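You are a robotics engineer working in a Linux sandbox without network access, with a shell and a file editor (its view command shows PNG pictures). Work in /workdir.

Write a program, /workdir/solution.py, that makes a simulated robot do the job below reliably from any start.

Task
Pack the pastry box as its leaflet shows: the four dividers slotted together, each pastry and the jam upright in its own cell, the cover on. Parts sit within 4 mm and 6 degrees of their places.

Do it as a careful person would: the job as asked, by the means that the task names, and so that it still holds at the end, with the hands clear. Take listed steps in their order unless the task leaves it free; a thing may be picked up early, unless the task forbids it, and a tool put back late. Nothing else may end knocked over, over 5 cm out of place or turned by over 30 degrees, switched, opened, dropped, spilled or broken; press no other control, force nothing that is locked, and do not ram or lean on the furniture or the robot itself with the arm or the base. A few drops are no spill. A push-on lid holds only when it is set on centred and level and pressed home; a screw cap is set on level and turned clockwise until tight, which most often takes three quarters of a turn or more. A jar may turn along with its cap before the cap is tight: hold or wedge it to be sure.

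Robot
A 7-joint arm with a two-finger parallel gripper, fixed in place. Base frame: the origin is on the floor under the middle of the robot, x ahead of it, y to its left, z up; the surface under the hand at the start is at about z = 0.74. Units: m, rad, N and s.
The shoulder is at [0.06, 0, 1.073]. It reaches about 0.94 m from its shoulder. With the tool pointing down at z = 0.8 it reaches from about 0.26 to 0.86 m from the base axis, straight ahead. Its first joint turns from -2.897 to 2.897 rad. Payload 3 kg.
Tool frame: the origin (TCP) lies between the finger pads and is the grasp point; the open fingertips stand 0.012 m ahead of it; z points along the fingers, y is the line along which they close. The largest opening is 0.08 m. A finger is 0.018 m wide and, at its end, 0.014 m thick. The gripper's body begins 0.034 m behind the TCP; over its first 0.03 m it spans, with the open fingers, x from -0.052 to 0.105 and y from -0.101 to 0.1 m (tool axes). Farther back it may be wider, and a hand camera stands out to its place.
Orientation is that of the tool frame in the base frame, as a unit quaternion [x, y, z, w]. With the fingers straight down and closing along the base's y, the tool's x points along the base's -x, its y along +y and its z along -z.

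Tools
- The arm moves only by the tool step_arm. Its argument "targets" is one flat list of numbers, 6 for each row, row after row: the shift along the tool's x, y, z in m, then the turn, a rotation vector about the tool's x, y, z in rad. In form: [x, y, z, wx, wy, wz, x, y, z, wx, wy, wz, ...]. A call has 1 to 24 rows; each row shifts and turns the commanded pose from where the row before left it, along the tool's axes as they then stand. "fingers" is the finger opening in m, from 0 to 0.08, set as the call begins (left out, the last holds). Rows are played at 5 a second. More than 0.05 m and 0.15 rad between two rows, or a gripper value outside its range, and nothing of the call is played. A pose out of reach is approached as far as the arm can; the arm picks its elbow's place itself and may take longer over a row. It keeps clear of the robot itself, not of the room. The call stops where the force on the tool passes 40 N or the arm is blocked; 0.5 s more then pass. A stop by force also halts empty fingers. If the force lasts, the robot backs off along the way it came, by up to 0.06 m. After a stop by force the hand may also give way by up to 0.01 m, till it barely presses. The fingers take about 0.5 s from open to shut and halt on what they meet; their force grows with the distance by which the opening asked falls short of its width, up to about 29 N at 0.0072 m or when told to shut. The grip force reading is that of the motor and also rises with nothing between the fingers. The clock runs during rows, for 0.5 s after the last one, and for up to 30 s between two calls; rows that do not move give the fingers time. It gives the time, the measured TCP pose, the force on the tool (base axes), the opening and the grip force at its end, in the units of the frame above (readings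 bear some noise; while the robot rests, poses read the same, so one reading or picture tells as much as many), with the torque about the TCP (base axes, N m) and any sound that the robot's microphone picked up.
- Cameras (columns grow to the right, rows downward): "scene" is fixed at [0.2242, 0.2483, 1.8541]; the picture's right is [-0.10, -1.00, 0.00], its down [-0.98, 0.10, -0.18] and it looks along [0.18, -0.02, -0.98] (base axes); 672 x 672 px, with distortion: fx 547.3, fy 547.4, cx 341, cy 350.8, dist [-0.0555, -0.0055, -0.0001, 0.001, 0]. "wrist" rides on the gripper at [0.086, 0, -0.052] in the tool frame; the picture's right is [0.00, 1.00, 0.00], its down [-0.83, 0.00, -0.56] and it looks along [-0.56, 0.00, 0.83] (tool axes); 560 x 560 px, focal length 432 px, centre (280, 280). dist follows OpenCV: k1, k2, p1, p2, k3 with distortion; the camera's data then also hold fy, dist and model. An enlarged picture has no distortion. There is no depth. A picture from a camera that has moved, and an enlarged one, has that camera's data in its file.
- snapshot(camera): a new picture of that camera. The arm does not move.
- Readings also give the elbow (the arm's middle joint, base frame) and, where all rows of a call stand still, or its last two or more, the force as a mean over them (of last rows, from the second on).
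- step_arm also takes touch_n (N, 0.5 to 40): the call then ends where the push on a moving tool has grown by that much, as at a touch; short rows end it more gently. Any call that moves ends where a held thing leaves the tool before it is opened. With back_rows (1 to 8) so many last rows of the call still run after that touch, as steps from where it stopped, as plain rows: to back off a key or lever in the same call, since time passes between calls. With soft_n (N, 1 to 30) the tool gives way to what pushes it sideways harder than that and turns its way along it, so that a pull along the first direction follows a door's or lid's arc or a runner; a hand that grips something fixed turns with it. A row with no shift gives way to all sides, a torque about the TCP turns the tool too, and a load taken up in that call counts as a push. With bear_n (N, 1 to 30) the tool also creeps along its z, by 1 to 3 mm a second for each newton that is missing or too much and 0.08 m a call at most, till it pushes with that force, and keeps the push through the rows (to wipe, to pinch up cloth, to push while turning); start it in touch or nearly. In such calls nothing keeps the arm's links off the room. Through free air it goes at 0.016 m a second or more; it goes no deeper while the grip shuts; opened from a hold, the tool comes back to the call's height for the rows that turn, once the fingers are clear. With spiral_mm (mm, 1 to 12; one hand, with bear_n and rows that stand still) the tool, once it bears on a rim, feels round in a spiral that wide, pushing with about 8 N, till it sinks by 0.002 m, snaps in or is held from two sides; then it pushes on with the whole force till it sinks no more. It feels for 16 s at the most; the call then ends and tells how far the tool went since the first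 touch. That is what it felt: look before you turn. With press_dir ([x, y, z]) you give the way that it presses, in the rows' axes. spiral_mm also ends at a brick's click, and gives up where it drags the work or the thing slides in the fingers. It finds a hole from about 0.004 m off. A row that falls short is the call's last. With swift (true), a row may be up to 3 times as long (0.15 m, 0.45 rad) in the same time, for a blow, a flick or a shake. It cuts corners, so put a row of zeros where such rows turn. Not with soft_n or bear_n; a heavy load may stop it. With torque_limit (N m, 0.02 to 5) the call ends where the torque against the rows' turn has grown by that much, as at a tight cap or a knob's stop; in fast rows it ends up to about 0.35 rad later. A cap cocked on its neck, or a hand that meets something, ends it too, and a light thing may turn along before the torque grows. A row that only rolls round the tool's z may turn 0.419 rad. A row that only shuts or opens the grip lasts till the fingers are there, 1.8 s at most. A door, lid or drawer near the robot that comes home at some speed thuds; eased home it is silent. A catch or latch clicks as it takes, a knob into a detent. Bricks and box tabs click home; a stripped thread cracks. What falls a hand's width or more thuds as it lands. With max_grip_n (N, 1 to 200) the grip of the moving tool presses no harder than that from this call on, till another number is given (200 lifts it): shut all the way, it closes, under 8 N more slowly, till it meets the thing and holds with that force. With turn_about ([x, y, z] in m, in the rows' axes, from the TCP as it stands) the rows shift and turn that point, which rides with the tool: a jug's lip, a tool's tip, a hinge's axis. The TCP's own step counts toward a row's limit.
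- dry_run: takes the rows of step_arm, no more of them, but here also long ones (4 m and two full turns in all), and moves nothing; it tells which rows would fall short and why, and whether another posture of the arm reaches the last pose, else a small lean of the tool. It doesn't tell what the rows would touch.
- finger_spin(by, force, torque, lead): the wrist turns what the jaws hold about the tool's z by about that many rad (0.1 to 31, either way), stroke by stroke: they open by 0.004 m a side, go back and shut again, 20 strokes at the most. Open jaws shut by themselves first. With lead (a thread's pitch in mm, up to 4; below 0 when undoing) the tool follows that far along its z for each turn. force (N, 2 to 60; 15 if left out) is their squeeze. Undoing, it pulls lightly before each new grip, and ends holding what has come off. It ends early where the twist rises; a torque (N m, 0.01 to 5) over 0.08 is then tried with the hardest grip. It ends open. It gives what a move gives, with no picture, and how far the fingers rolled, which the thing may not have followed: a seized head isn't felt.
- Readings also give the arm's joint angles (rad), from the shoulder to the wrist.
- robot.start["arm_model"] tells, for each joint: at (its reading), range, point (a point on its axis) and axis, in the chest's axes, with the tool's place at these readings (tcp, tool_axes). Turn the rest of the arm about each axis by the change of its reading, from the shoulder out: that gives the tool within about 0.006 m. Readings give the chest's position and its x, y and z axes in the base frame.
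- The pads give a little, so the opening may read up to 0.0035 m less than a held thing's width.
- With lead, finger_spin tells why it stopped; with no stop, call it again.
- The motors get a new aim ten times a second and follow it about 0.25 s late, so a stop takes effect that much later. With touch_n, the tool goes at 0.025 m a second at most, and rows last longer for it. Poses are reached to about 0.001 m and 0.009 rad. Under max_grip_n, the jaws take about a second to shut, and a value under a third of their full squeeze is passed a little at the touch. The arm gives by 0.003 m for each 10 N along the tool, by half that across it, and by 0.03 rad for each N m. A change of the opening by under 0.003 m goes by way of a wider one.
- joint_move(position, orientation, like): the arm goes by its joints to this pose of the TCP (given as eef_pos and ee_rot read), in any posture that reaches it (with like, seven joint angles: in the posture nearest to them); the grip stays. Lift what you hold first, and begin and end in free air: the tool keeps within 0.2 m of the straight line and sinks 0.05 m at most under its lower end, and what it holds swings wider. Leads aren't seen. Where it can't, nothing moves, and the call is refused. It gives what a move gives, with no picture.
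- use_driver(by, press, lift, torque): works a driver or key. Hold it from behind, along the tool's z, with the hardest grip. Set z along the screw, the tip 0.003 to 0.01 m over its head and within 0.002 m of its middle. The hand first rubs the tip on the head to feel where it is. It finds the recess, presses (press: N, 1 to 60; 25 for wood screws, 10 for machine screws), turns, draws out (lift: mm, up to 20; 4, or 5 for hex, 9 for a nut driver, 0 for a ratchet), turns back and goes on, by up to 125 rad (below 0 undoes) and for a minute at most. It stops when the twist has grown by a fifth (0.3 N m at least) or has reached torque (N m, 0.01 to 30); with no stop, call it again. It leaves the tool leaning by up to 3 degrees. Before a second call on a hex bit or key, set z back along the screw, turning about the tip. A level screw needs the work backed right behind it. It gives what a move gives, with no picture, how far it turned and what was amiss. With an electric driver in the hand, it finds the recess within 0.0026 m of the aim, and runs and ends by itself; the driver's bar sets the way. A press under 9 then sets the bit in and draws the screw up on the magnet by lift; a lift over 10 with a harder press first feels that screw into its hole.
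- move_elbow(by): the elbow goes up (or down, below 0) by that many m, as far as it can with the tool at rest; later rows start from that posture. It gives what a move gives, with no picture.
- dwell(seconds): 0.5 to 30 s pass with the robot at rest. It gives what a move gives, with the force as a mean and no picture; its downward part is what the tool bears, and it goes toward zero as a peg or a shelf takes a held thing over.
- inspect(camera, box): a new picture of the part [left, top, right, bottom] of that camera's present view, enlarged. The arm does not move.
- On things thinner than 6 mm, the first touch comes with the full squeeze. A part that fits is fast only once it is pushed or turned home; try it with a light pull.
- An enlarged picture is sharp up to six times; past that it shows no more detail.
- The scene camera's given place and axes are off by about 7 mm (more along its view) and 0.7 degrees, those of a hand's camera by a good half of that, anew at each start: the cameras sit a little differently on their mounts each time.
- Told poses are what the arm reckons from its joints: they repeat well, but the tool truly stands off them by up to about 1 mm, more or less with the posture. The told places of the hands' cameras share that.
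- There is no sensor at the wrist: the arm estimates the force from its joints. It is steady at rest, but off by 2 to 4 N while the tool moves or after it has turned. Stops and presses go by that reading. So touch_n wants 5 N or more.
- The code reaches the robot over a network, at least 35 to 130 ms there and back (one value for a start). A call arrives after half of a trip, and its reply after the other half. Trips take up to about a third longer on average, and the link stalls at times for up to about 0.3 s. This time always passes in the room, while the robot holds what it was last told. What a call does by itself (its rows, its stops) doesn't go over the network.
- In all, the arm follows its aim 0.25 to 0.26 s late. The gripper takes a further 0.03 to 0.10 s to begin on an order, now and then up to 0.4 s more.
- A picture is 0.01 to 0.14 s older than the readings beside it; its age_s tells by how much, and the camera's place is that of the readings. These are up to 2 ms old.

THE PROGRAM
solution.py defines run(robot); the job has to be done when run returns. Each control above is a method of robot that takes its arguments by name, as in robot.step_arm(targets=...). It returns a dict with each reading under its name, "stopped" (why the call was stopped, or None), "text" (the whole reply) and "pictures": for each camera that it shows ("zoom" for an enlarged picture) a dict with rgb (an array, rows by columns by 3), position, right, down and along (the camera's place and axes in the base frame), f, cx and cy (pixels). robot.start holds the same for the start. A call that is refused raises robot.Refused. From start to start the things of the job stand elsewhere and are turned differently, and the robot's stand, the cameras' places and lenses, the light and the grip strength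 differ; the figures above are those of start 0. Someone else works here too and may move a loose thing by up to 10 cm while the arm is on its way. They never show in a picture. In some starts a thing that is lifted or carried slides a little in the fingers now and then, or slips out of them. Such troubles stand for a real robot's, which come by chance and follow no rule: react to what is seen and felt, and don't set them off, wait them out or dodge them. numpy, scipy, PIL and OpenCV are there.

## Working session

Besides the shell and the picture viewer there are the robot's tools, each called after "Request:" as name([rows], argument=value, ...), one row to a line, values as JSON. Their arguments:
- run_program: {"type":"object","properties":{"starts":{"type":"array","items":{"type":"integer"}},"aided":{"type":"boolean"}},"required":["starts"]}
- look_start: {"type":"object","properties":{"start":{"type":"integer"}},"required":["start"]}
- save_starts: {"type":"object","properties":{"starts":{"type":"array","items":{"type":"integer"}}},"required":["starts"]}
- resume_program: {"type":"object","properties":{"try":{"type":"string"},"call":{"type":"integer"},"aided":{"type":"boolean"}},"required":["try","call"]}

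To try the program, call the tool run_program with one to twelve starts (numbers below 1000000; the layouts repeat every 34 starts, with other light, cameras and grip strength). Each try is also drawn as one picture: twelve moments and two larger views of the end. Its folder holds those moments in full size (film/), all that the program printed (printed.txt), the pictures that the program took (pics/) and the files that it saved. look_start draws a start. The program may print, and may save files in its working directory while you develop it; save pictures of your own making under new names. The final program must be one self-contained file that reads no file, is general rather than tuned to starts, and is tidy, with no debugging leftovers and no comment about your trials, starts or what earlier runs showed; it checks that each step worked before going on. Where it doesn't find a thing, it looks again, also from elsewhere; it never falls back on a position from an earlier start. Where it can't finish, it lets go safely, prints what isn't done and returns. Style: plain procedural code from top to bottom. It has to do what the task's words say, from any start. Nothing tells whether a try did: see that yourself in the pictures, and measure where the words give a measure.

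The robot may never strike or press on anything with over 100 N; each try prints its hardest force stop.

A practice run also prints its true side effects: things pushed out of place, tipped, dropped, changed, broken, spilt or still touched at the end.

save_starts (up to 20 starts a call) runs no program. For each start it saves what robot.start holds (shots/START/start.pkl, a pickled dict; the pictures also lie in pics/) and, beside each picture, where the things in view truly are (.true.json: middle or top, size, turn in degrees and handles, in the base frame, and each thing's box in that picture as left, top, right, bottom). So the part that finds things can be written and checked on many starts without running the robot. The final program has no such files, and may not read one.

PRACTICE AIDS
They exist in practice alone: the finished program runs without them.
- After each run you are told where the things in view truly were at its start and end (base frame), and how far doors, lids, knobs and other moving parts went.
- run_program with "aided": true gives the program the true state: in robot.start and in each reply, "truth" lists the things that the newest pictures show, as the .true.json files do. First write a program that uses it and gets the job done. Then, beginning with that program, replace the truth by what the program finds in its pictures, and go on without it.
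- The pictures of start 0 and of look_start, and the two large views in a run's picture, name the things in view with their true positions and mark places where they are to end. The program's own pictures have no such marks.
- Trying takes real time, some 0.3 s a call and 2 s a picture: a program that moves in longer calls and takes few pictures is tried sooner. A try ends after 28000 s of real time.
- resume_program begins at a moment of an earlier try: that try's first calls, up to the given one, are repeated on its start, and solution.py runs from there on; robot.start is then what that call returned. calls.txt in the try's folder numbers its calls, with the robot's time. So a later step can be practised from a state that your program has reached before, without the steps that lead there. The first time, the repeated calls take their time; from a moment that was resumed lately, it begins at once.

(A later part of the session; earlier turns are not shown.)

```bash
cd /workdir && cat src/p4_search.py src/p5_room.py src/p6_plans.py
```

```text
# ---------------------------------------------------------------- searching pictures for things

GRID = 2.5 * MM


def open_pixels(job, view, hiders):
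    """The part of a picture that neither the fingers nor these things cover."""
    mask = np.ones(view.maps.shape[:2], np.uint8)
    solids = [(view.tool, grown(finger_blocks(view.gap), job.doubt))]
    for frame, blocks in solids + [(thing.pose, MODELS[thing.kind].blocks) for thing in hiders]:
        for points in corners(frame, blocks).reshape(-1, 8, 3):
            if apply(inverse(eye(job, view)), points)[:, 2].min() > 5 * MM:
                cv2.fillConvexPoly(mask, cv2.convexHull(project(job, view, points).astype(np.int32)), 0)
    return cv2.erode(mask, np.ones((7, 7)), borderValue=0)


def new_chart(job, views, middle, reach, hiders=()):
    """A square of the counter, to be drawn from above at any height out of these views."""
    count = int(2 * reach / GRID)
    return SimpleNamespace(views=views, masks=[open_pixels(job, view, hiders) for view in views],
                           origin=np.array(middle[:2]) - count / 2 * GRID, count=count, layers={}, answers={})


def layer(job, chart, height):
    """Colours and their slopes on a level plane, each spot from the view that sees it most steeply."""
    if height not in chart.layers:
        steps = np.arange(chart.count) * GRID
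        spots = np.dstack([*np.meshgrid(chart.origin[0] + steps, chart.origin[1] + steps),
                           np.full((chart.count,) * 2, job.table + height * MM)]).astype(np.float32)
        drawn, best = np.zeros((chart.count, chart.count, 9), np.float32), np.full(spots.shape[:2], np.inf)
        for view, mask in zip(chart.views, chart.masks):
            camera = eye(job, view)[:3, 3]
            pixels = np.clip(project(job, view, spots), -9, 2000).astype(np.float32)
            smooth = cv2.GaussianBlur(view.maps, (0, 0), 0.3 * GRID * view.f / (camera[2] - job.table))
            colours = cv2.remap(smooth, pixels, None, cv2.INTER_LINEAR)
            colours -= np.float32([view.usual[0], job.neutral, 0])
            far = np.hypot(spots[..., 0] - camera[0], spots[..., 1] - camera[1]) + 0.3 * camera[2]
            use = (cv2.remap(mask, pixels, None, cv2.INTER_NEAREST) > 0) & (far < best)
            slopes = [cv2.Sobel(colours, cv2.CV_32F, *way, scale=0.25) for way in ((1, 0), (0, 1))]
            np.copyto(drawn, np.dstack([colours, *slopes]), where=use[..., None])
            best[use] = far[use]
        chart.layers[height] = np.ascontiguousarray(drawn.transpose(2, 0, 1)), np.isfinite(best)
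    return chart.layers[height]


def has_colour(colour, light, redness):
    """From 0 to 1, given brightness and redness over what is usual in the picture."""
    return np.clip((-redness / 0.3 - 0.5, (redness - 0.08) / 0.15, light / 0.3 - 0.3)[colour], 0, 1)


def answer(job, chart, height, style, heading):
    """How well each spot shows an edge of this contrast and heading, or with no heading this colour."""
    key = height, style, heading
    if key not in chart.answers:
        drawn, known = layer(job, chart, height)
        if heading is None:
            worth = has_colour(style, drawn[0], drawn[1])
        else:
            c, s = np.float32(level(heading * np.pi / 12)[:2])
            across, along = c * drawn[3:6] + s * drawn[6:], c * drawn[6:] - s * drawn[3:6]
            weights = CONTRASTS[style]
            strength = (np.tensordot(weights[:3], across, 1) + np.tensordot(weights[3:], np.abs(across), 1)
                        - 1.5 * np.tensordot(np.abs(weights[:3]) + weights[3:], np.abs(along), 1))
            worth = cv2.blur(cv2.dilate(np.clip(strength / 0.2, 0, 1), np.ones((3, 3))), (2, 2))
        chart.answers[key] = np.pad(np.uint8(100 * np.where(known, worth, 0.25)), 100, constant_values=25)
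    return chart.answers[key]


def marks_of(job, kind, rest):
    """What a thing lying so shows from above: rows of (x, y, height, style, heading, weight)."""
    above = SimpleNamespace(tool=pose(Z, turn(np.pi * X)) @ inverse(job.mount), f=1000, centre=np.zeros(2))
    rows = visible_edges(job, new_thing(kind, rest), above)
    rows = rows[np.abs(rows[:, 5]) < 0.6]
    rows = rows[np.linspace(0, len(rows) - 1, min(len(rows), 90)).astype(int)]
    normal = np.cross(rows[:, 3:6], Z)
    normal *= np.where(np.sum(normal * rows[:, 6:9], axis=1, keepdims=True) < 0, -1, 1)
    patches = MODELS[kind].patches
    return np.vstack([np.c_[rows[:, :3], rows[:, 9], bearing(normal.T), np.full(len(rows), 1 / len(rows))],
                      np.c_[apply(rest, patches[:, :3]), patches[:, 3], np.full(len(patches), np.nan), patches[:, 4]]])


def sweep(job, chart, kind, rest, most):
    """The likeliest poses of such a thing on the chart, best first."""
    shape, marks = MODELS[kind], marks_of(job, kind, rest)
    period = shape.period if abs(rest[2, 2]) > 0.99 else 2 * np.pi
    coarse = 6 if shape.size < 0.15 else 12
    heights = [int(h) for h in np.rint(marks[:, 2] / MM / coarse) * coarse]
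    best, facing = np.full((chart.count,) * 2, -np.inf, np.float32), np.zeros((chart.count,) * 2)
    for angle in np.linspace(0, period, max(1, int(period * shape.size / (5 * MM))), endpoint=False):
        cells = np.clip(np.rint(marks[:, :2] @ turn(angle * Z)[:2, :2].T / GRID), -100, 100).astype(int) + 100
        score = np.zeros_like(best)
        for weight in np.unique(marks[:, 5]):
            total = np.zeros(best.shape, np.uint16)
            for i in np.nonzero(marks[:, 5] == weight)[0]:
                heading = None if np.isnan(marks[i, 4]) else round((marks[i, 4] + angle) * 12 / np.pi) % 24
                x, y = cells[i]
                total += answer(job, chart, heights[i], int(marks[i, 3]), heading)[y:y + chart.count, x:x + chart.count]
            score += total * np.float32(weight / 100)
        facing[score > best] = angle
        best = np.maximum(best, score)
    found = []
    ys, xs = np.nonzero(best == ndimage.maximum_filter(best, 9))
    for i in np.argsort(-best[ys, xs]):
        place = np.r_[chart.origin + GRID * np.array([xs[i], ys[i]]), job.table]
        thing = new_thing(kind, pose(place, turn(facing[ys[i], xs[i]] * Z)) @ rest)
        thing.score = best[ys[i], xs[i]] / np.maximum(marks[:, 5], 0).sum()
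        if all(spread(thing.pose, other.pose) > 12 * MM for other in found):
            found.append(thing)
        if len(found) == most:
            break
    return found


def missing(job, kind):
    return COUNTS[kind] - sum(thing.kind == kind for thing in job.things)


def known(job, kind):
    return next((thing for thing in job.things if thing.kind == kind), None)


def forget(job, thing):
    job.things = [other for other in job.things if other is not thing]


def ground(job, place):
    """The height of what a thing at this place stands on."""
    for kind, half, height in (("box", (93, 78), 3), ("pan", (115, 128), 1.3), ("rack", (68, 62), 2)):
        holder = known(job, kind)
        if holder and np.all(np.abs(apply(inverse(holder.pose), place)[:2]) < np.array(half) * MM):
            return job.table + height * MM
    return job.table


def settle(job, thing):
    """Sets a part's height by what it stands on."""
    if thing.kind in DIVIDERS + PASTRIES:
        rest = max(MODELS[thing.kind].rests, key=lambda rest: rest[2, :3] @ thing.pose[2, :3])
        thing.pose = shifted(thing.pose, (ground(job, thing.pose[:3, 3]) + rest[2, 3] - thing.pose[2, 3]) * Z)
    return thing


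def judge(job, thing, views, reach):
    """Fits a thing, and lowers its match by what else speaks against it."""
    fit(job, thing, views, reach)
    if thing.kind in PASTRIES:
        thing.match *= likeness(job, thing, views)
    return thing


def guesses_at(job, views, place, kinds, fallen):
    """Pastries of these kinds, turned every way, fitted to what lies at this place."""
    guesses = []
    for kind in kinds:
        shape = MODELS[kind]
        for rest in shape.rests[1:] if fallen else shape.rests[:1]:
            period = shape.period if abs(rest[2, 2]) > 0.99 else 2 * np.pi
            for angle in np.arange(0, period + 0.01 * (period == 0), np.pi / 4):
                guess = settle(job, new_thing(kind, pose(place, turn(angle * Z)) @ rest))
                if likeness(job, guess, views) > 0.45:
                    guesses.append(judge(job, guess, views, 9 * MM))
    return guesses


def admit(job, guesses, least):
    """Adds the best of these guesses to the known things, as far as such things are missing."""
    for guess in guesses:
        guess.match -= 0.06 * sum(kind == guess.kind and spread(where, guess.pose) < 0.015
                                  for kind, where in job.mistakes)
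        holder = known(job, "pan") if guess.kind in PASTRIES else None
        if holder or known(job, "box"):
            guess.match -= 2 * max(0, spread((holder or known(job, "box")).pose, guess.pose) - 0.46)
    for guess in sorted(guesses, key=lambda guess: -guess.match):
        overlap = -room_of(job, guess.pose, MODELS[guess.kind].blocks)
        if (guess.match > least and guess.seen > (0.25 if guess.kind in LARGE else 0.45) and missing(job, guess.kind)
                and overlap < (2.5 if guess.kind in DIVIDERS else 6) * MM
                and not any(guess.kind in DIVIDERS and other.kind in DIVIDERS and alongside(guess, other)
                            for other in job.things)):
            job.things.append(guess)


def alongside(a, b):
    """Whether two dividers would be much the same piece."""
    local = inverse(a.pose) @ b.pose
    return abs(local[0, 0]) > 0.9 and abs(local[0, 3]) < 0.12 and np.hypot(*local[1:3, 3]) < 9 * MM


def discover(job, views, middle, reach, kinds=COUNTS, fallen=False):
    """Searches the views for the things of these kinds that are missing."""
    wanted = [kind for kind in kinds if missing(job, kind)]
    chart = new_chart(job, views, middle, reach)
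    for kind in (kind for kind in wanted if kind not in DIVIDERS + PASTRIES):
        guesses = [guess for guess in sweep(job, chart, kind, MODELS[kind].rests[0], 4) if guess.score > 0.5]
        admit(job, [fit(job, fit(job, guess, views, 20 * MM), views, 6 * MM) for guess in guesses], 0.6)
        if kind == "cover" and known(job, kind):
            read_heading(job, known(job, kind), views)
    chart = new_chart(job, views, middle, reach, [t for t in job.things if t.kind in ("leaflet", "cover")])
    guesses = [fit(job, settle(job, guess), views, 9 * MM) for kind in wanted if kind in DIVIDERS
               for rest in MODELS[kind].rests[:3 if fallen else 1] for guess in sweep(job, chart, kind, rest, 12)]
    admit(job, guesses, 0.68)
    pastries = [kind for kind in wanted if kind in PASTRIES]
    places, guesses = [thing.pose for thing in job.things if thing.kind in PASTRIES], []
    for kind in ("brioche", "jam", "chocolate roll") if pastries else ():
        for spot in sweep(job, chart, kind, MODELS[kind].rests[0], 14):
            if spot.score > 0.6 and all(spread(spot.pose, place) > 12 * MM for place in places):
                places.append(spot.pose)
                guesses += guesses_at(job, views, spot.pose[:3, 3], pastries, False)
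                guesses += guesses_at(job, views, spot.pose[:3, 3], pastries, True) if fallen else []
    admit(job, guesses, 0.62)
# ---------------------------------------------------------------- room for the hand, and reach

SHOULDER = np.array([0.06, 0, 1.073])
HAND = np.array([(0, 0, -66, 33, 106, 36), (-26, 0, -68, 31, 34, 38),
                 (66, 0, -68, 43, 36, 38), (0, 0, -180, 62, 62, 80)]) * MM
SPINS = (-1.97, 3.54)


def downward(heading):
    """The tool's axes with the fingers down and the camera looking toward this heading."""
    return np.c_[-level(heading), level(heading + np.pi / 2), -Z]


def separation(a, blocks_a, b, blocks_b):
    """A lower bound on the distance between two sets of blocks; below zero they overlap."""
    own, other = a[:3, :3].T, b[:3, :3].T
    axes = unit(np.vstack([own, other, np.cross(own[:, None], other).reshape(9, 3) + 1e-9])).T
    between = (apply(a, blocks_a[:, :3]) @ axes)[:, None] - apply(b, blocks_b[:, :3]) @ axes
    extent = (blocks_a[:, 3:] @ np.abs(own @ axes))[:, None] + blocks_b[:, 3:] @ np.abs(other @ axes)
    return (np.abs(between) - extent).max(2).min()


def room_of(job, frame, blocks, without=()):
    """How far these blocks stay from the known things."""
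    room = 0.1
    for thing in job.things:
        shape = MODELS[thing.kind]
        if spread(frame, thing.pose) < 1.5 * shape.size + 0.25 and not any(thing is t for t in without):
            room = min(room, separation(frame, blocks, thing.pose, shape.blocks))
    return room


def wrist_of(tool):
    """Where the forearm ends, from the shoulder, and the direction to there from the tool's axis."""
    ahead = tool[:3, 2]
    joint = tool[:3, 3] - 0.207 * ahead - SHOULDER
    inward = -unit(joint * (1, 1, 0))
    inward = unit(inward - (inward @ ahead) * ahead)
    return joint + 0.088 * inward, inward


def room_for_hand(job, tool, gap, without=()):
    wrist = np.r_[apply(inverse(tool), SHOULDER + wrist_of(tool)[0]), 0.045, 0.045, 0.045]
    blocks = np.vstack([HAND, finger_blocks(gap), wrist])
    return min(corners(tool, blocks)[:, 2].min() - job.table, room_of(job, tool, blocks, without))


def posture(tool):
    """A tool pose as bearing, radius and height about the shoulder, spin of the wrist, and lean."""
    arm = tool[:3, 3] - SHOULDER
    lean = swing(-Z, tool[:3, 2])
    heading = bearing(-(lean.T @ tool[:3, 0]))
    spin = wrap(heading - bearing(arm) - np.mean(SPINS)) + np.mean(SPINS)
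    return np.r_[bearing(arm), np.hypot(*arm[:2]), tool[2, 3], spin, turn(-bearing(arm) * Z) @ turn_of(lean)]


def tool_at(stance):
    side, radius, height, spin = stance[:4]
    return pose(SHOULDER * (1, 1, 0) + radius * level(side) + height * Z,
                turn(turn(side * Z) @ stance[4:]) @ downward(side + spin))


def strain(tool):
    """Zero well within the arm's reach, one at its limit, more beyond it."""
    ahead, (wrist, inward) = tool[:3, 2], wrist_of(tool)
    span = np.linalg.norm(wrist)
    elbow = np.arccos(np.clip((0.393 ** 2 + span ** 2 - 0.327 ** 2) / (2 * 0.393 * span), -1, 1))
    forearm = turn(elbow * unit(np.cross(Z, wrist))) @ unit(wrist)
    bend = np.arctan2(-forearm @ inward, forearm @ ahead)
    spin = np.arctan2(np.cross(tool[:3, 0], inward) @ ahead, tool[:3, 0] @ inward)
    spin = abs(wrap(spin - np.mean(SPINS))) - np.ptp(SPINS) / 2
    return max(0, 1 + (span - 0.712) / 0.03, 1 + (0.27 - span) / 0.03, 1 + spin / 0.2, 1 - bend / 0.3)
# ---------------------------------------------------------------- choosing grips

# For each kind: directions across which it can be held (degrees), its width there, the height
# that the fingertips come down to, and how much worse that hold is than the best.
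ALL_ROUND = range(0, 180, 15)
HOLDS = {"long divider": [([90], 3, -5, 0), ([90], 3, -1, 0.6)],
         "short divider": [([90], 3, -5, 0), ([90], 3, -1, 0.6)],
         "cover": [([90], 5, 55, 0), ([90], 5, 62, 0.5)],
         "croissant": [([90], 37, 16, 0), ([90], 37, 10, 0), ([70, 110], 40, 10, 2)],
         "chocolate roll": [([0], 47, 20, 0), ([0], 47, 13, 0), ([90], 38, 17, 0), ([90], 38, 10, 0),
                            ([70, 110], 46, 10, 2)],
         "swirl": [(ALL_ROUND, 41, 21, 0), (ALL_ROUND, 41, 13, 0), (ALL_ROUND, 41, 6, 0.2)],
         "brioche": [(ALL_ROUND, 18, 27.3, 0), (ALL_ROUND, 41, 10, 0.3), (ALL_ROUND, 41, 5, 0.3)],
         "jam": [(ALL_ROUND, 40, 22, 0), (ALL_ROUND, 40, 32, 0.5), (ALL_ROUND, 40, 12, 0.3)]}
PITCHES = (0, 12, -12, 24, -24, 34, -32, 42, 48)
MOST_DROP = 10 * MM


@functools.cache
def grips_of(kind):
    """The ways to hold a thing, best first: the tool's pose in the thing's frame as the fingers
    close, and once it is held, since a divider then lies flat to the pads."""
    shape, grips = MODELS[kind], []
    slides = [0]
    if kind in DIVIDERS:
        slides = [0, 10, -10] + [s * u for u in range(22, int(shape.size / MM) - 8, 10) for s in (-1, 1)]
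    rolls = [0, 7, -7, 14, -14, 21, -21, 27, -27] if shape.period and kind != "cover" else [0]
    for directions, width, tips, worse in HOLDS[kind]:
        for across, flip, slide, pitch, roll in itertools.product(directions, (-90, 90), slides, PITCHES, rolls):
            touch = np.array([slide, 0, tips + 5]) * MM
            tools = [pose(touch, downward(np.radians(across + flip)) @ turn(np.radians(lean) * X)
                          @ turn(np.radians(pitch) * Y)) @ pose(-7 * MM * Z) for lean in (roll, 0)]
            grips.append(SimpleNamespace(
                pose=tools[0], held=tools[kind in DIVIDERS], width=width * MM, touch=touch,
                true=kind in DIVIDERS or (roll == 0 and worse < 2),
                cost=worse + abs(slide) / 70 + abs(pitch) / (40 if pitch > 0 else 25) + abs(roll) / 12))
    return sorted(grips, key=lambda grip: grip.cost)


def tightness(room):
    """What it costs to work with so little room."""
    return np.inf if room < 0.7 * MM else max(0, 1 - room / (5 * MM)) ** 2 * 2


def is_spoilt(thing, grip):
    """Whether a grip much like this has failed on the thing where it lies now."""
    return any(far < 5 * MM and angle < 0.3 for far, angle in (apart(thing.pose @ grip.pose, tool) for tool in thing.spoilt))


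def taking(job, thing, grip, without=()):
    """How to come at the thing for this grip, or None."""
    tool = thing.pose @ grip.pose
    cost = strain(tool)
    if cost > 1:
        return None
    without, best = (thing, *without), None
    for play, narrow in ((16 * MM, 0), (11 * MM, 0.3), (7 * MM, 0.8)):
        gap = grip.width + play * (0.7 if thing.kind in DIVIDERS else 1)
        room = room_for_hand(job, tool, gap, without)
        if room < 0.7 * MM:
            continue
        above, back = (min(room_for_hand(job, shifted(tool, d * way), gap, without)
                           for d in (0.012, 0.025, 0.045, 0.07)) for way in (Z, -tool[:3, 2]))
        total = cost + narrow + tightness(min(room, above))
        if best is None or total < best.cost:
            best = SimpleNamespace(gap=gap, way=-tool[:3, 2] if back > min(room, above) - MM else Z, cost=total)
        if room > 5 * MM:
            break
    return best if best and best.cost < np.inf else None


def like_poses(kind, goal, grip):
    """The poses at the goal that look alike."""
    if not MODELS[kind].period:
        turns = np.arange(4) * np.pi / 2 - bearing(grip.held[:3, 1])
    else:
        turns = [0] if kind == "cover" else np.arange(0, 6.28, MODELS[kind].period)
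    return [goal @ pose(axes=turn(angle * Z)) for angle in turns]


def laying(job, thing, grip, goal, without=()):
    """Where the tool lets go of the thing so that it ends at the goal, or None."""
    gap, without, best = grip.width + 8 * MM, (thing, *without), None
    for end in like_poses(thing.kind, goal, grip):
        tool = end @ grip.held
        cost = strain(tool)
        if cost > 1:
            continue
        cost += 0.3 * apart(tool, job.tool)[1] if job.held else 0
        drop, most = 0, MOST_DROP if thing.kind in PASTRIES else 0
        least = 1.9 * MM if most else 0.9 * MM
        while drop <= most and (room := room_for_hand(job, shifted(tool, drop * Z), gap, without)) < least:
            drop += 1.1 * least - room
        if drop > most:
            continue
        above = min(room_for_hand(job, shifted(tool, (drop + d) * Z), gap, without) for d in (0.008, 0.025, 0.05))
        cost += drop / (5 * MM) + tightness(above if most else min(above, room))
        if cost < (best.cost if best else np.inf):
            best = SimpleNamespace(end=end, tool=shifted(tool, drop * Z), gap=gap, drop=drop, cost=cost)
    return best


def best_plan(job, things, goal, limit=np.inf):
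    """The best way to bring one of the things to the goal in a single move, or None."""
    best = None
    for thing in things:
        for grip in grips_of(thing.kind):
            if grip.cost > limit:
                break
            take = grip.true and not is_spoilt(thing, grip) and taking(job, thing, grip)
            lay = take and grip.cost + take.cost < limit and laying(job, thing, grip, goal)
            if lay and grip.cost + take.cost + lay.cost < limit:
                limit = grip.cost + take.cost + lay.cost
                best = SimpleNamespace(thing=thing, grip=grip, take=take, lay=lay, cost=limit)
    return best


def places_in_box():
    """What goes where in the box's frame, in the leaflet's order."""
    places = [("long divider", pose((0, s * CELL[1] / 2, FLOOR + 10 * MM))) for s in (1, -1)]
    places += [("short divider", pose((s * CELL[0] / 2, 0, FLOOR + 10 * MM), turn(np.pi / 2 * Z))) for s in (-1, 1)]
    for row, kinds in enumerate(ROWS):
        places += [(kind, pose(CELL * (column - 1, 1 - row, 0) + FLOOR * Z)) for column, kind in enumerate(kinds)]
    return places + [("cover", pose(2 * MM * Z))]
```

```bash
cd /workdir && cat src/p7_motion.py src/p8_scene.py
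```

```text
# ---------------------------------------------------------------- moving and looking

WIDE = 0.08
CARRY = 0.055


def measured(job):
    return pose(job.reading["eef_pos"], Rotation.from_quat(job.reading["ee_rot"]).as_matrix())


def between(a, b, share):
    axes = turn(turn_of(a[:3, :3])) @ turn(share * turn_of(a[:3, :3].T @ b[:3, :3]))
    return pose(a[:3, 3] + share * (b[:3, 3] - a[:3, 3]), axes)


def move(job, path, rest=3, **options):
    """Leads the tool straight from pose to pose; tells whether it got to the last without a stop."""
    rows, at = [], job.tool
    for goal in path:
        far, angle = apart(at, goal)
        for left in range(int(max(far / 0.04, angle / 0.13)) + 1, 0, -1):
            before, at = at, between(at, goal, 1 / left)
            step = inverse(before) @ at
            rows.append(np.r_[step[:3, 3], turn_of(step[:3, :3])])
    rows += [np.zeros(6)] * rest
    for first in range(0, len(rows), 24):
        job.reading = job.robot.step_arm(targets=np.ravel(rows[first:first + 24]).tolist(), **options)
        if job.reading["stopped"]:
            break
    far, angle = apart(at, measured(job))
    arrived = not job.reading["stopped"] and far < 3 * MM and angle < 0.03
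    job.tool = between(at, measured(job), 0.5 if arrived else 1)
    if job.held:
        job.held.pose = measured(job) @ job.hold
        if job.reading["stopped"] and job.reading["finger_force"] < 2:
            job.reading = job.robot.step_arm(targets=[0.0] * 36)
        if job.reading["finger_gap"] < 0.45 * job.gap:
            lose(job, job.held)
            job.held = None
    return arrived


def set_fingers(job, gap, force=200):
    """Opens or shuts the fingers and waits until they have come to rest."""
    job.gap = min(gap, WIDE)
    move(job, [], 3, fingers=float(job.gap), max_grip_n=force)
    for _ in range(4):
        before = job.reading["finger_gap"]
        if abs(before - job.gap) < MM or job.held:
            break
        move(job, [], 1)
        if abs(job.reading["finger_gap"] - before) < 0.4 * MM:
            break
    job.gap = job.reading["finger_gap"]


def room_on_way(job, tool):
    """How far the hand and its load stay from the known things and from any low unknown one."""
    room, lowest = room_for_hand(job, tool, job.gap, [job.held]), corners(tool, finger_blocks(job.gap))[:, 2].min()
    if job.held:
        load = tool @ job.hold, MODELS[job.held.kind].blocks
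        room, lowest = min(room, room_of(job, *load, [job.held])), min(lowest, corners(*load)[:, 2].min())
    return min(room, lowest - job.table - 0.04) if strain(tool) < 1.4 else -1


def route(job, goal):
    """The way to a pose: round about the shoulder, and higher or farther in where that is needed."""
    start, end = posture(job.tool), posture(goal)
    enough = min(0.02, room_on_way(job, job.tool), room_on_way(job, goal)) - 3 * MM
    best, most = None, -np.inf
    for rise, radius in ((0, 1), (0, 0.6), (0, 0.5), (0.02, 1), (0.04, 0.7), (0.04, 0.55), (0.04, 0.45),
                         (0.09, 0.6), (0.15, 0.45), (0.3, 0.45)):
        stances = [start, start.copy(), end.copy(), end]
        for via in stances[1:3]:
            via[4:] *= 1 if via[1] < radius else 0.5
            via[1:3] = min(via[1], radius), max(start[2], end[2]) + rise
        path = []
        for a, b in zip(stances, stances[1:]):
            count = int(np.linalg.norm((b - a) * (a[1], 1, 1, 0.3, 0.3, 0.3, 0.3)) / 0.033 + 0.97)
            path += [tool_at(a + (b - a) * (i + 1) / count) for i in range(count)]
        path = path[:-1] + [goal]
        room = min(room_on_way(job, tool) for tool in path)
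        if room > most:
            best, most = path, room
        if room >= enough:
            break
    return best


def mend_posture(job):
    """Brings the elbow back above the arm where it has wandered to the side."""
    if abs(job.reading["joint angles"][2]) > 0.45:
        side, _, _, spin = posture(job.tool)[:4]
        try:
            if room_on_way(job, job.tool) > 0.07:
                job.robot.joint_move(position=job.reading["eef_pos"], orientation=job.reading["ee_rot"],
                                     like=[float(side), 0, 0, 2.2, 0, 0.8, float(-spin)])
            else:
                job.robot.move_elbow(by=0.3)
        except job.robot.Refused:
            pass
        move(job, [])


def travel(job, goal):
    """Goes to a pose through free air; tells whether it got there, with its load if it had one."""
    load = job.held
    for _ in range(2):
        arrived = move(job, route(job, goal))
        if job.held is not load:
            return False
        if not arrived and apart(job.tool, goal)[0] > 3 * MM:
            side, radius, height, spin = posture(job.tool)[:4]
            move(job, route(job, tool_at(np.r_[side, np.clip(radius, 0.45, 0.6), max(height, job.table + 0.2), spin, 0, 0, 0])))
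        mend_posture(job)
        if apart(job.tool, goal)[0] < 3 * MM and apart(job.tool, goal)[1] < 0.05:
            return job.held is load
    return False


def look(job):
    picture = job.robot.snapshot(camera="wrist")["pictures"]["wrist"]
    return new_view(picture, job.reading["eef_pos"], job.reading["finger_gap"])


def viewpoint(target, spin, pitch, distance):
    """The tool pose from which the camera has this point in the middle of its picture."""
    axes = downward(bearing(target - SHOULDER) + spin) @ turn(pitch * Y)
    return pose(target - axes @ (distance * MOUNT[:3, 2] + MOUNT[:3, 3]), axes)


def can_look(job, tool, target):
    camera = (tool @ MOUNT)[:3, 3]
    return (strain(tool) < 0.8 and room_on_way(job, tool) > 0.025
            and not any(behind(thing.pose, MODELS[thing.kind].blocks, target[None], camera)[0]
                        for thing in job.things if thing.kind == "leaflet"))


def overlook(job, place, distance=0.3, count=1, spin=None):
    """Views of a place on the counter from above, each from another side."""
    target, views = np.r_[place[:2], job.table + 0.02], []
    for _ in range(count):
        wish = posture(job.tool)[3] if spin is None or views else spin
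        options = []
        for turned, pitch, extra in itertools.product(np.arange(-1.6, 3.3, 0.4), (0.6, 0.35, 0.1), (0, 0.08)):
            tool = viewpoint(target, turned, pitch, distance + extra)
            again = max([0] + [np.pi - apart(tool, view.tool)[1] for view in views])
            options.append((0.4 * abs(turned - wish) + 2 * abs(pitch - 0.4) + 10 * extra + 1.2 * again, tool))
        tool = next((tool for _, tool in sorted(options, key=lambda option: option[0])
                     if can_look(job, tool, target)), None)
        if tool is not None and travel(job, tool):
            views.append(look(job))
    return views
# ---------------------------------------------------------------- keeping track of the things

def survey(job, sides):
    """Views of the counter from high above, at these bearings."""
    views = []
    for side in sides:
        spot = SHOULDER * (1, 1, 0) + 0.62 * level(side) + job.table * Z
        if travel(job, viewpoint(spot, 3.1, 0.65, 0.52)):
            views.append(look(job))
    return views


def survey_counter(job, width=1.0):
    sides = job.side + np.arange(-width, width + 0.1, 0.5)
    set_fingers(job, WIDE)
    return survey(job, sides[::-1] if posture(job.tool)[0] > job.side else sides)


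def look_round_box(job, box):
    """Views of the box from all sides and at several slants."""
    views, target = [], box.pose[:3, 3] + 0.01 * Z
    for spin, pitch, distance in ((3, 0, 0.3), (3, 0.45, 0.26), (2.2, 0.1, 0.21), (1.5, 0.3, 0.32),
                                  (0.3, -0.1, 0.3), (0, 0.5, 0.26), (-0.6, 0.1, 0.21), (-1.3, 0, 0.3)):
        tool = viewpoint(target, spin, pitch, distance)
        if can_look(job, tool, target) and travel(job, tool):
            views.append(look(job))
    return views


def get_bearings(job):
    """Finds the box, calibrates the camera on it, and then finds all the other things."""
    move(job, [shifted(job.tool, (job.table + 0.4 - job.tool[2, 3]) * Z)])
    for width in (1.0, 1.5, 2.0):
        views = survey_counter(job, width)
        middle = SHOULDER + 0.5 / width * level(job.side)
        job.things, job.neutral = [], np.median([view.usual[1] for view in views])
        discover(job, views, middle, 0.7 * width ** 0.5, ("leaflet", "box", "cover"))
        box = known(job, "box")
        if box is None or (missing(job, "leaflet") and width < 2):
            continue
        close = look_round_box(job, box)
        job.things = [box]
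        if calibrate(job, box, close + views) >= 5:
            job.doubt = MM
            read_heading(job, box, close)
            discover(job, views, middle, 0.7 * width ** 0.5, LARGE + PASTRIES)
            return
        job.mount, job.table = MOUNT, TABLE
    raise RuntimeError("the box was not found")


def carry_contents(job):
    for thing in job.things:
        if thing.packed is not None:
            thing.pose = known(job, "box").pose @ thing.packed


def lose(job, thing):
    """Notes that a thing is no longer where it was."""
    forget(job, thing)
    job.lost.append(thing)
    if thing.kind == "box":
        job.contents = [other for other in job.things if other.packed is not None]
        job.things = [other for other in job.things if other.packed is None]


def refit(job, thing, views, reach=4 * MM):
    """Fits a known thing anew. True if it is seen there, False if it is gone, None if that can't be told."""
    before = thing.pose
    fit(job, thing, views, reach)
    if thing.match < 0.5 or thing.seen < 0.08:
        thing.pose = before
        return False if thing.seen > 0.5 and thing.match < 0.4 else None
    if thing.kind == "box":
        carry_contents(job)
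    return True


def refresh(job, views, around, reach=0.2):
    """Fits the loose things near a place anew, and loses those that are gone."""
    for thing in sorted(job.things, key=lambda thing: -MODELS[thing.kind].size):
        if (thing is not job.held and thing.packed is None and thing.kind != "leaflet"
                and spread(thing.pose, around) < reach + MODELS[thing.kind].size
                and refit(job, thing, views) is False):
            lose(job, thing)


def search_at(job, place, kinds, count):
    """Looks for the missing things of these kinds around a place."""
    views = overlook(job, place, 0.34, count)
    refresh(job, views, pose(place))
    kinds = list(kinds) + [thing.kind for thing in job.lost]
    if set(kinds) & set(DIVIDERS) and known(job, "rack") and spread(known(job, "rack").pose, pose(place)) < 0.08:
        rack = known(job, "rack")
        forget(job, rack)
        discover(job, views, place, 0.2, ["rack"])
        job.things += [rack] * missing(job, "rack")
    take_stock(job, views, place, 0.25, kinds)


def take_stock(job, views, middle, reach, kinds):
    """Adds what the views show of the missing things, the box first, and fallen things last."""
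    if missing(job, "box"):
        discover(job, views, middle, reach, ["box"])
        if missing(job, "box"):
            return
        old = next(thing for thing in job.lost if thing.kind == "box")
        if known(job, "box").pose[:3, 0] @ old.pose[:3, 0] < 0:
            known(job, "box").pose = known(job, "box").pose @ pose(axes=turn(np.pi * Z))
        job.things += job.contents
        carry_contents(job)
    for fallen in (False, True):
        discover(job, views, middle, reach, [kind for kind in COUNTS if kind in kinds], fallen)
    job.lost = [thing for thing in job.lost if missing(job, thing.kind)]


def find_missing(job, kind):
    """Looks where things were last seen, then at the rack, then all over the counter."""
    def wanted():
        return [other for other in ("box", kind) if missing(job, other)] + [thing.kind for thing in job.lost]

    if not job.held and wanted():
        set_fingers(job, WIDE)
    for thing in list(job.lost):
        if missing(job, thing.kind):
            search_at(job, thing.pose[:3, 3], [thing.kind], 2)
    if kind in DIVIDERS and missing(job, kind) and known(job, "rack"):
        search_at(job, known(job, "rack").pose[:3, 3], DIVIDERS, 2)
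    if wanted() and not job.held:
        take_stock(job, survey_counter(job), SHOULDER + 0.5 * level(job.side), 0.7, wanted())
    job.lost = [thing for thing in job.lost if thing.kind == "box" and missing(job, "box")]
```

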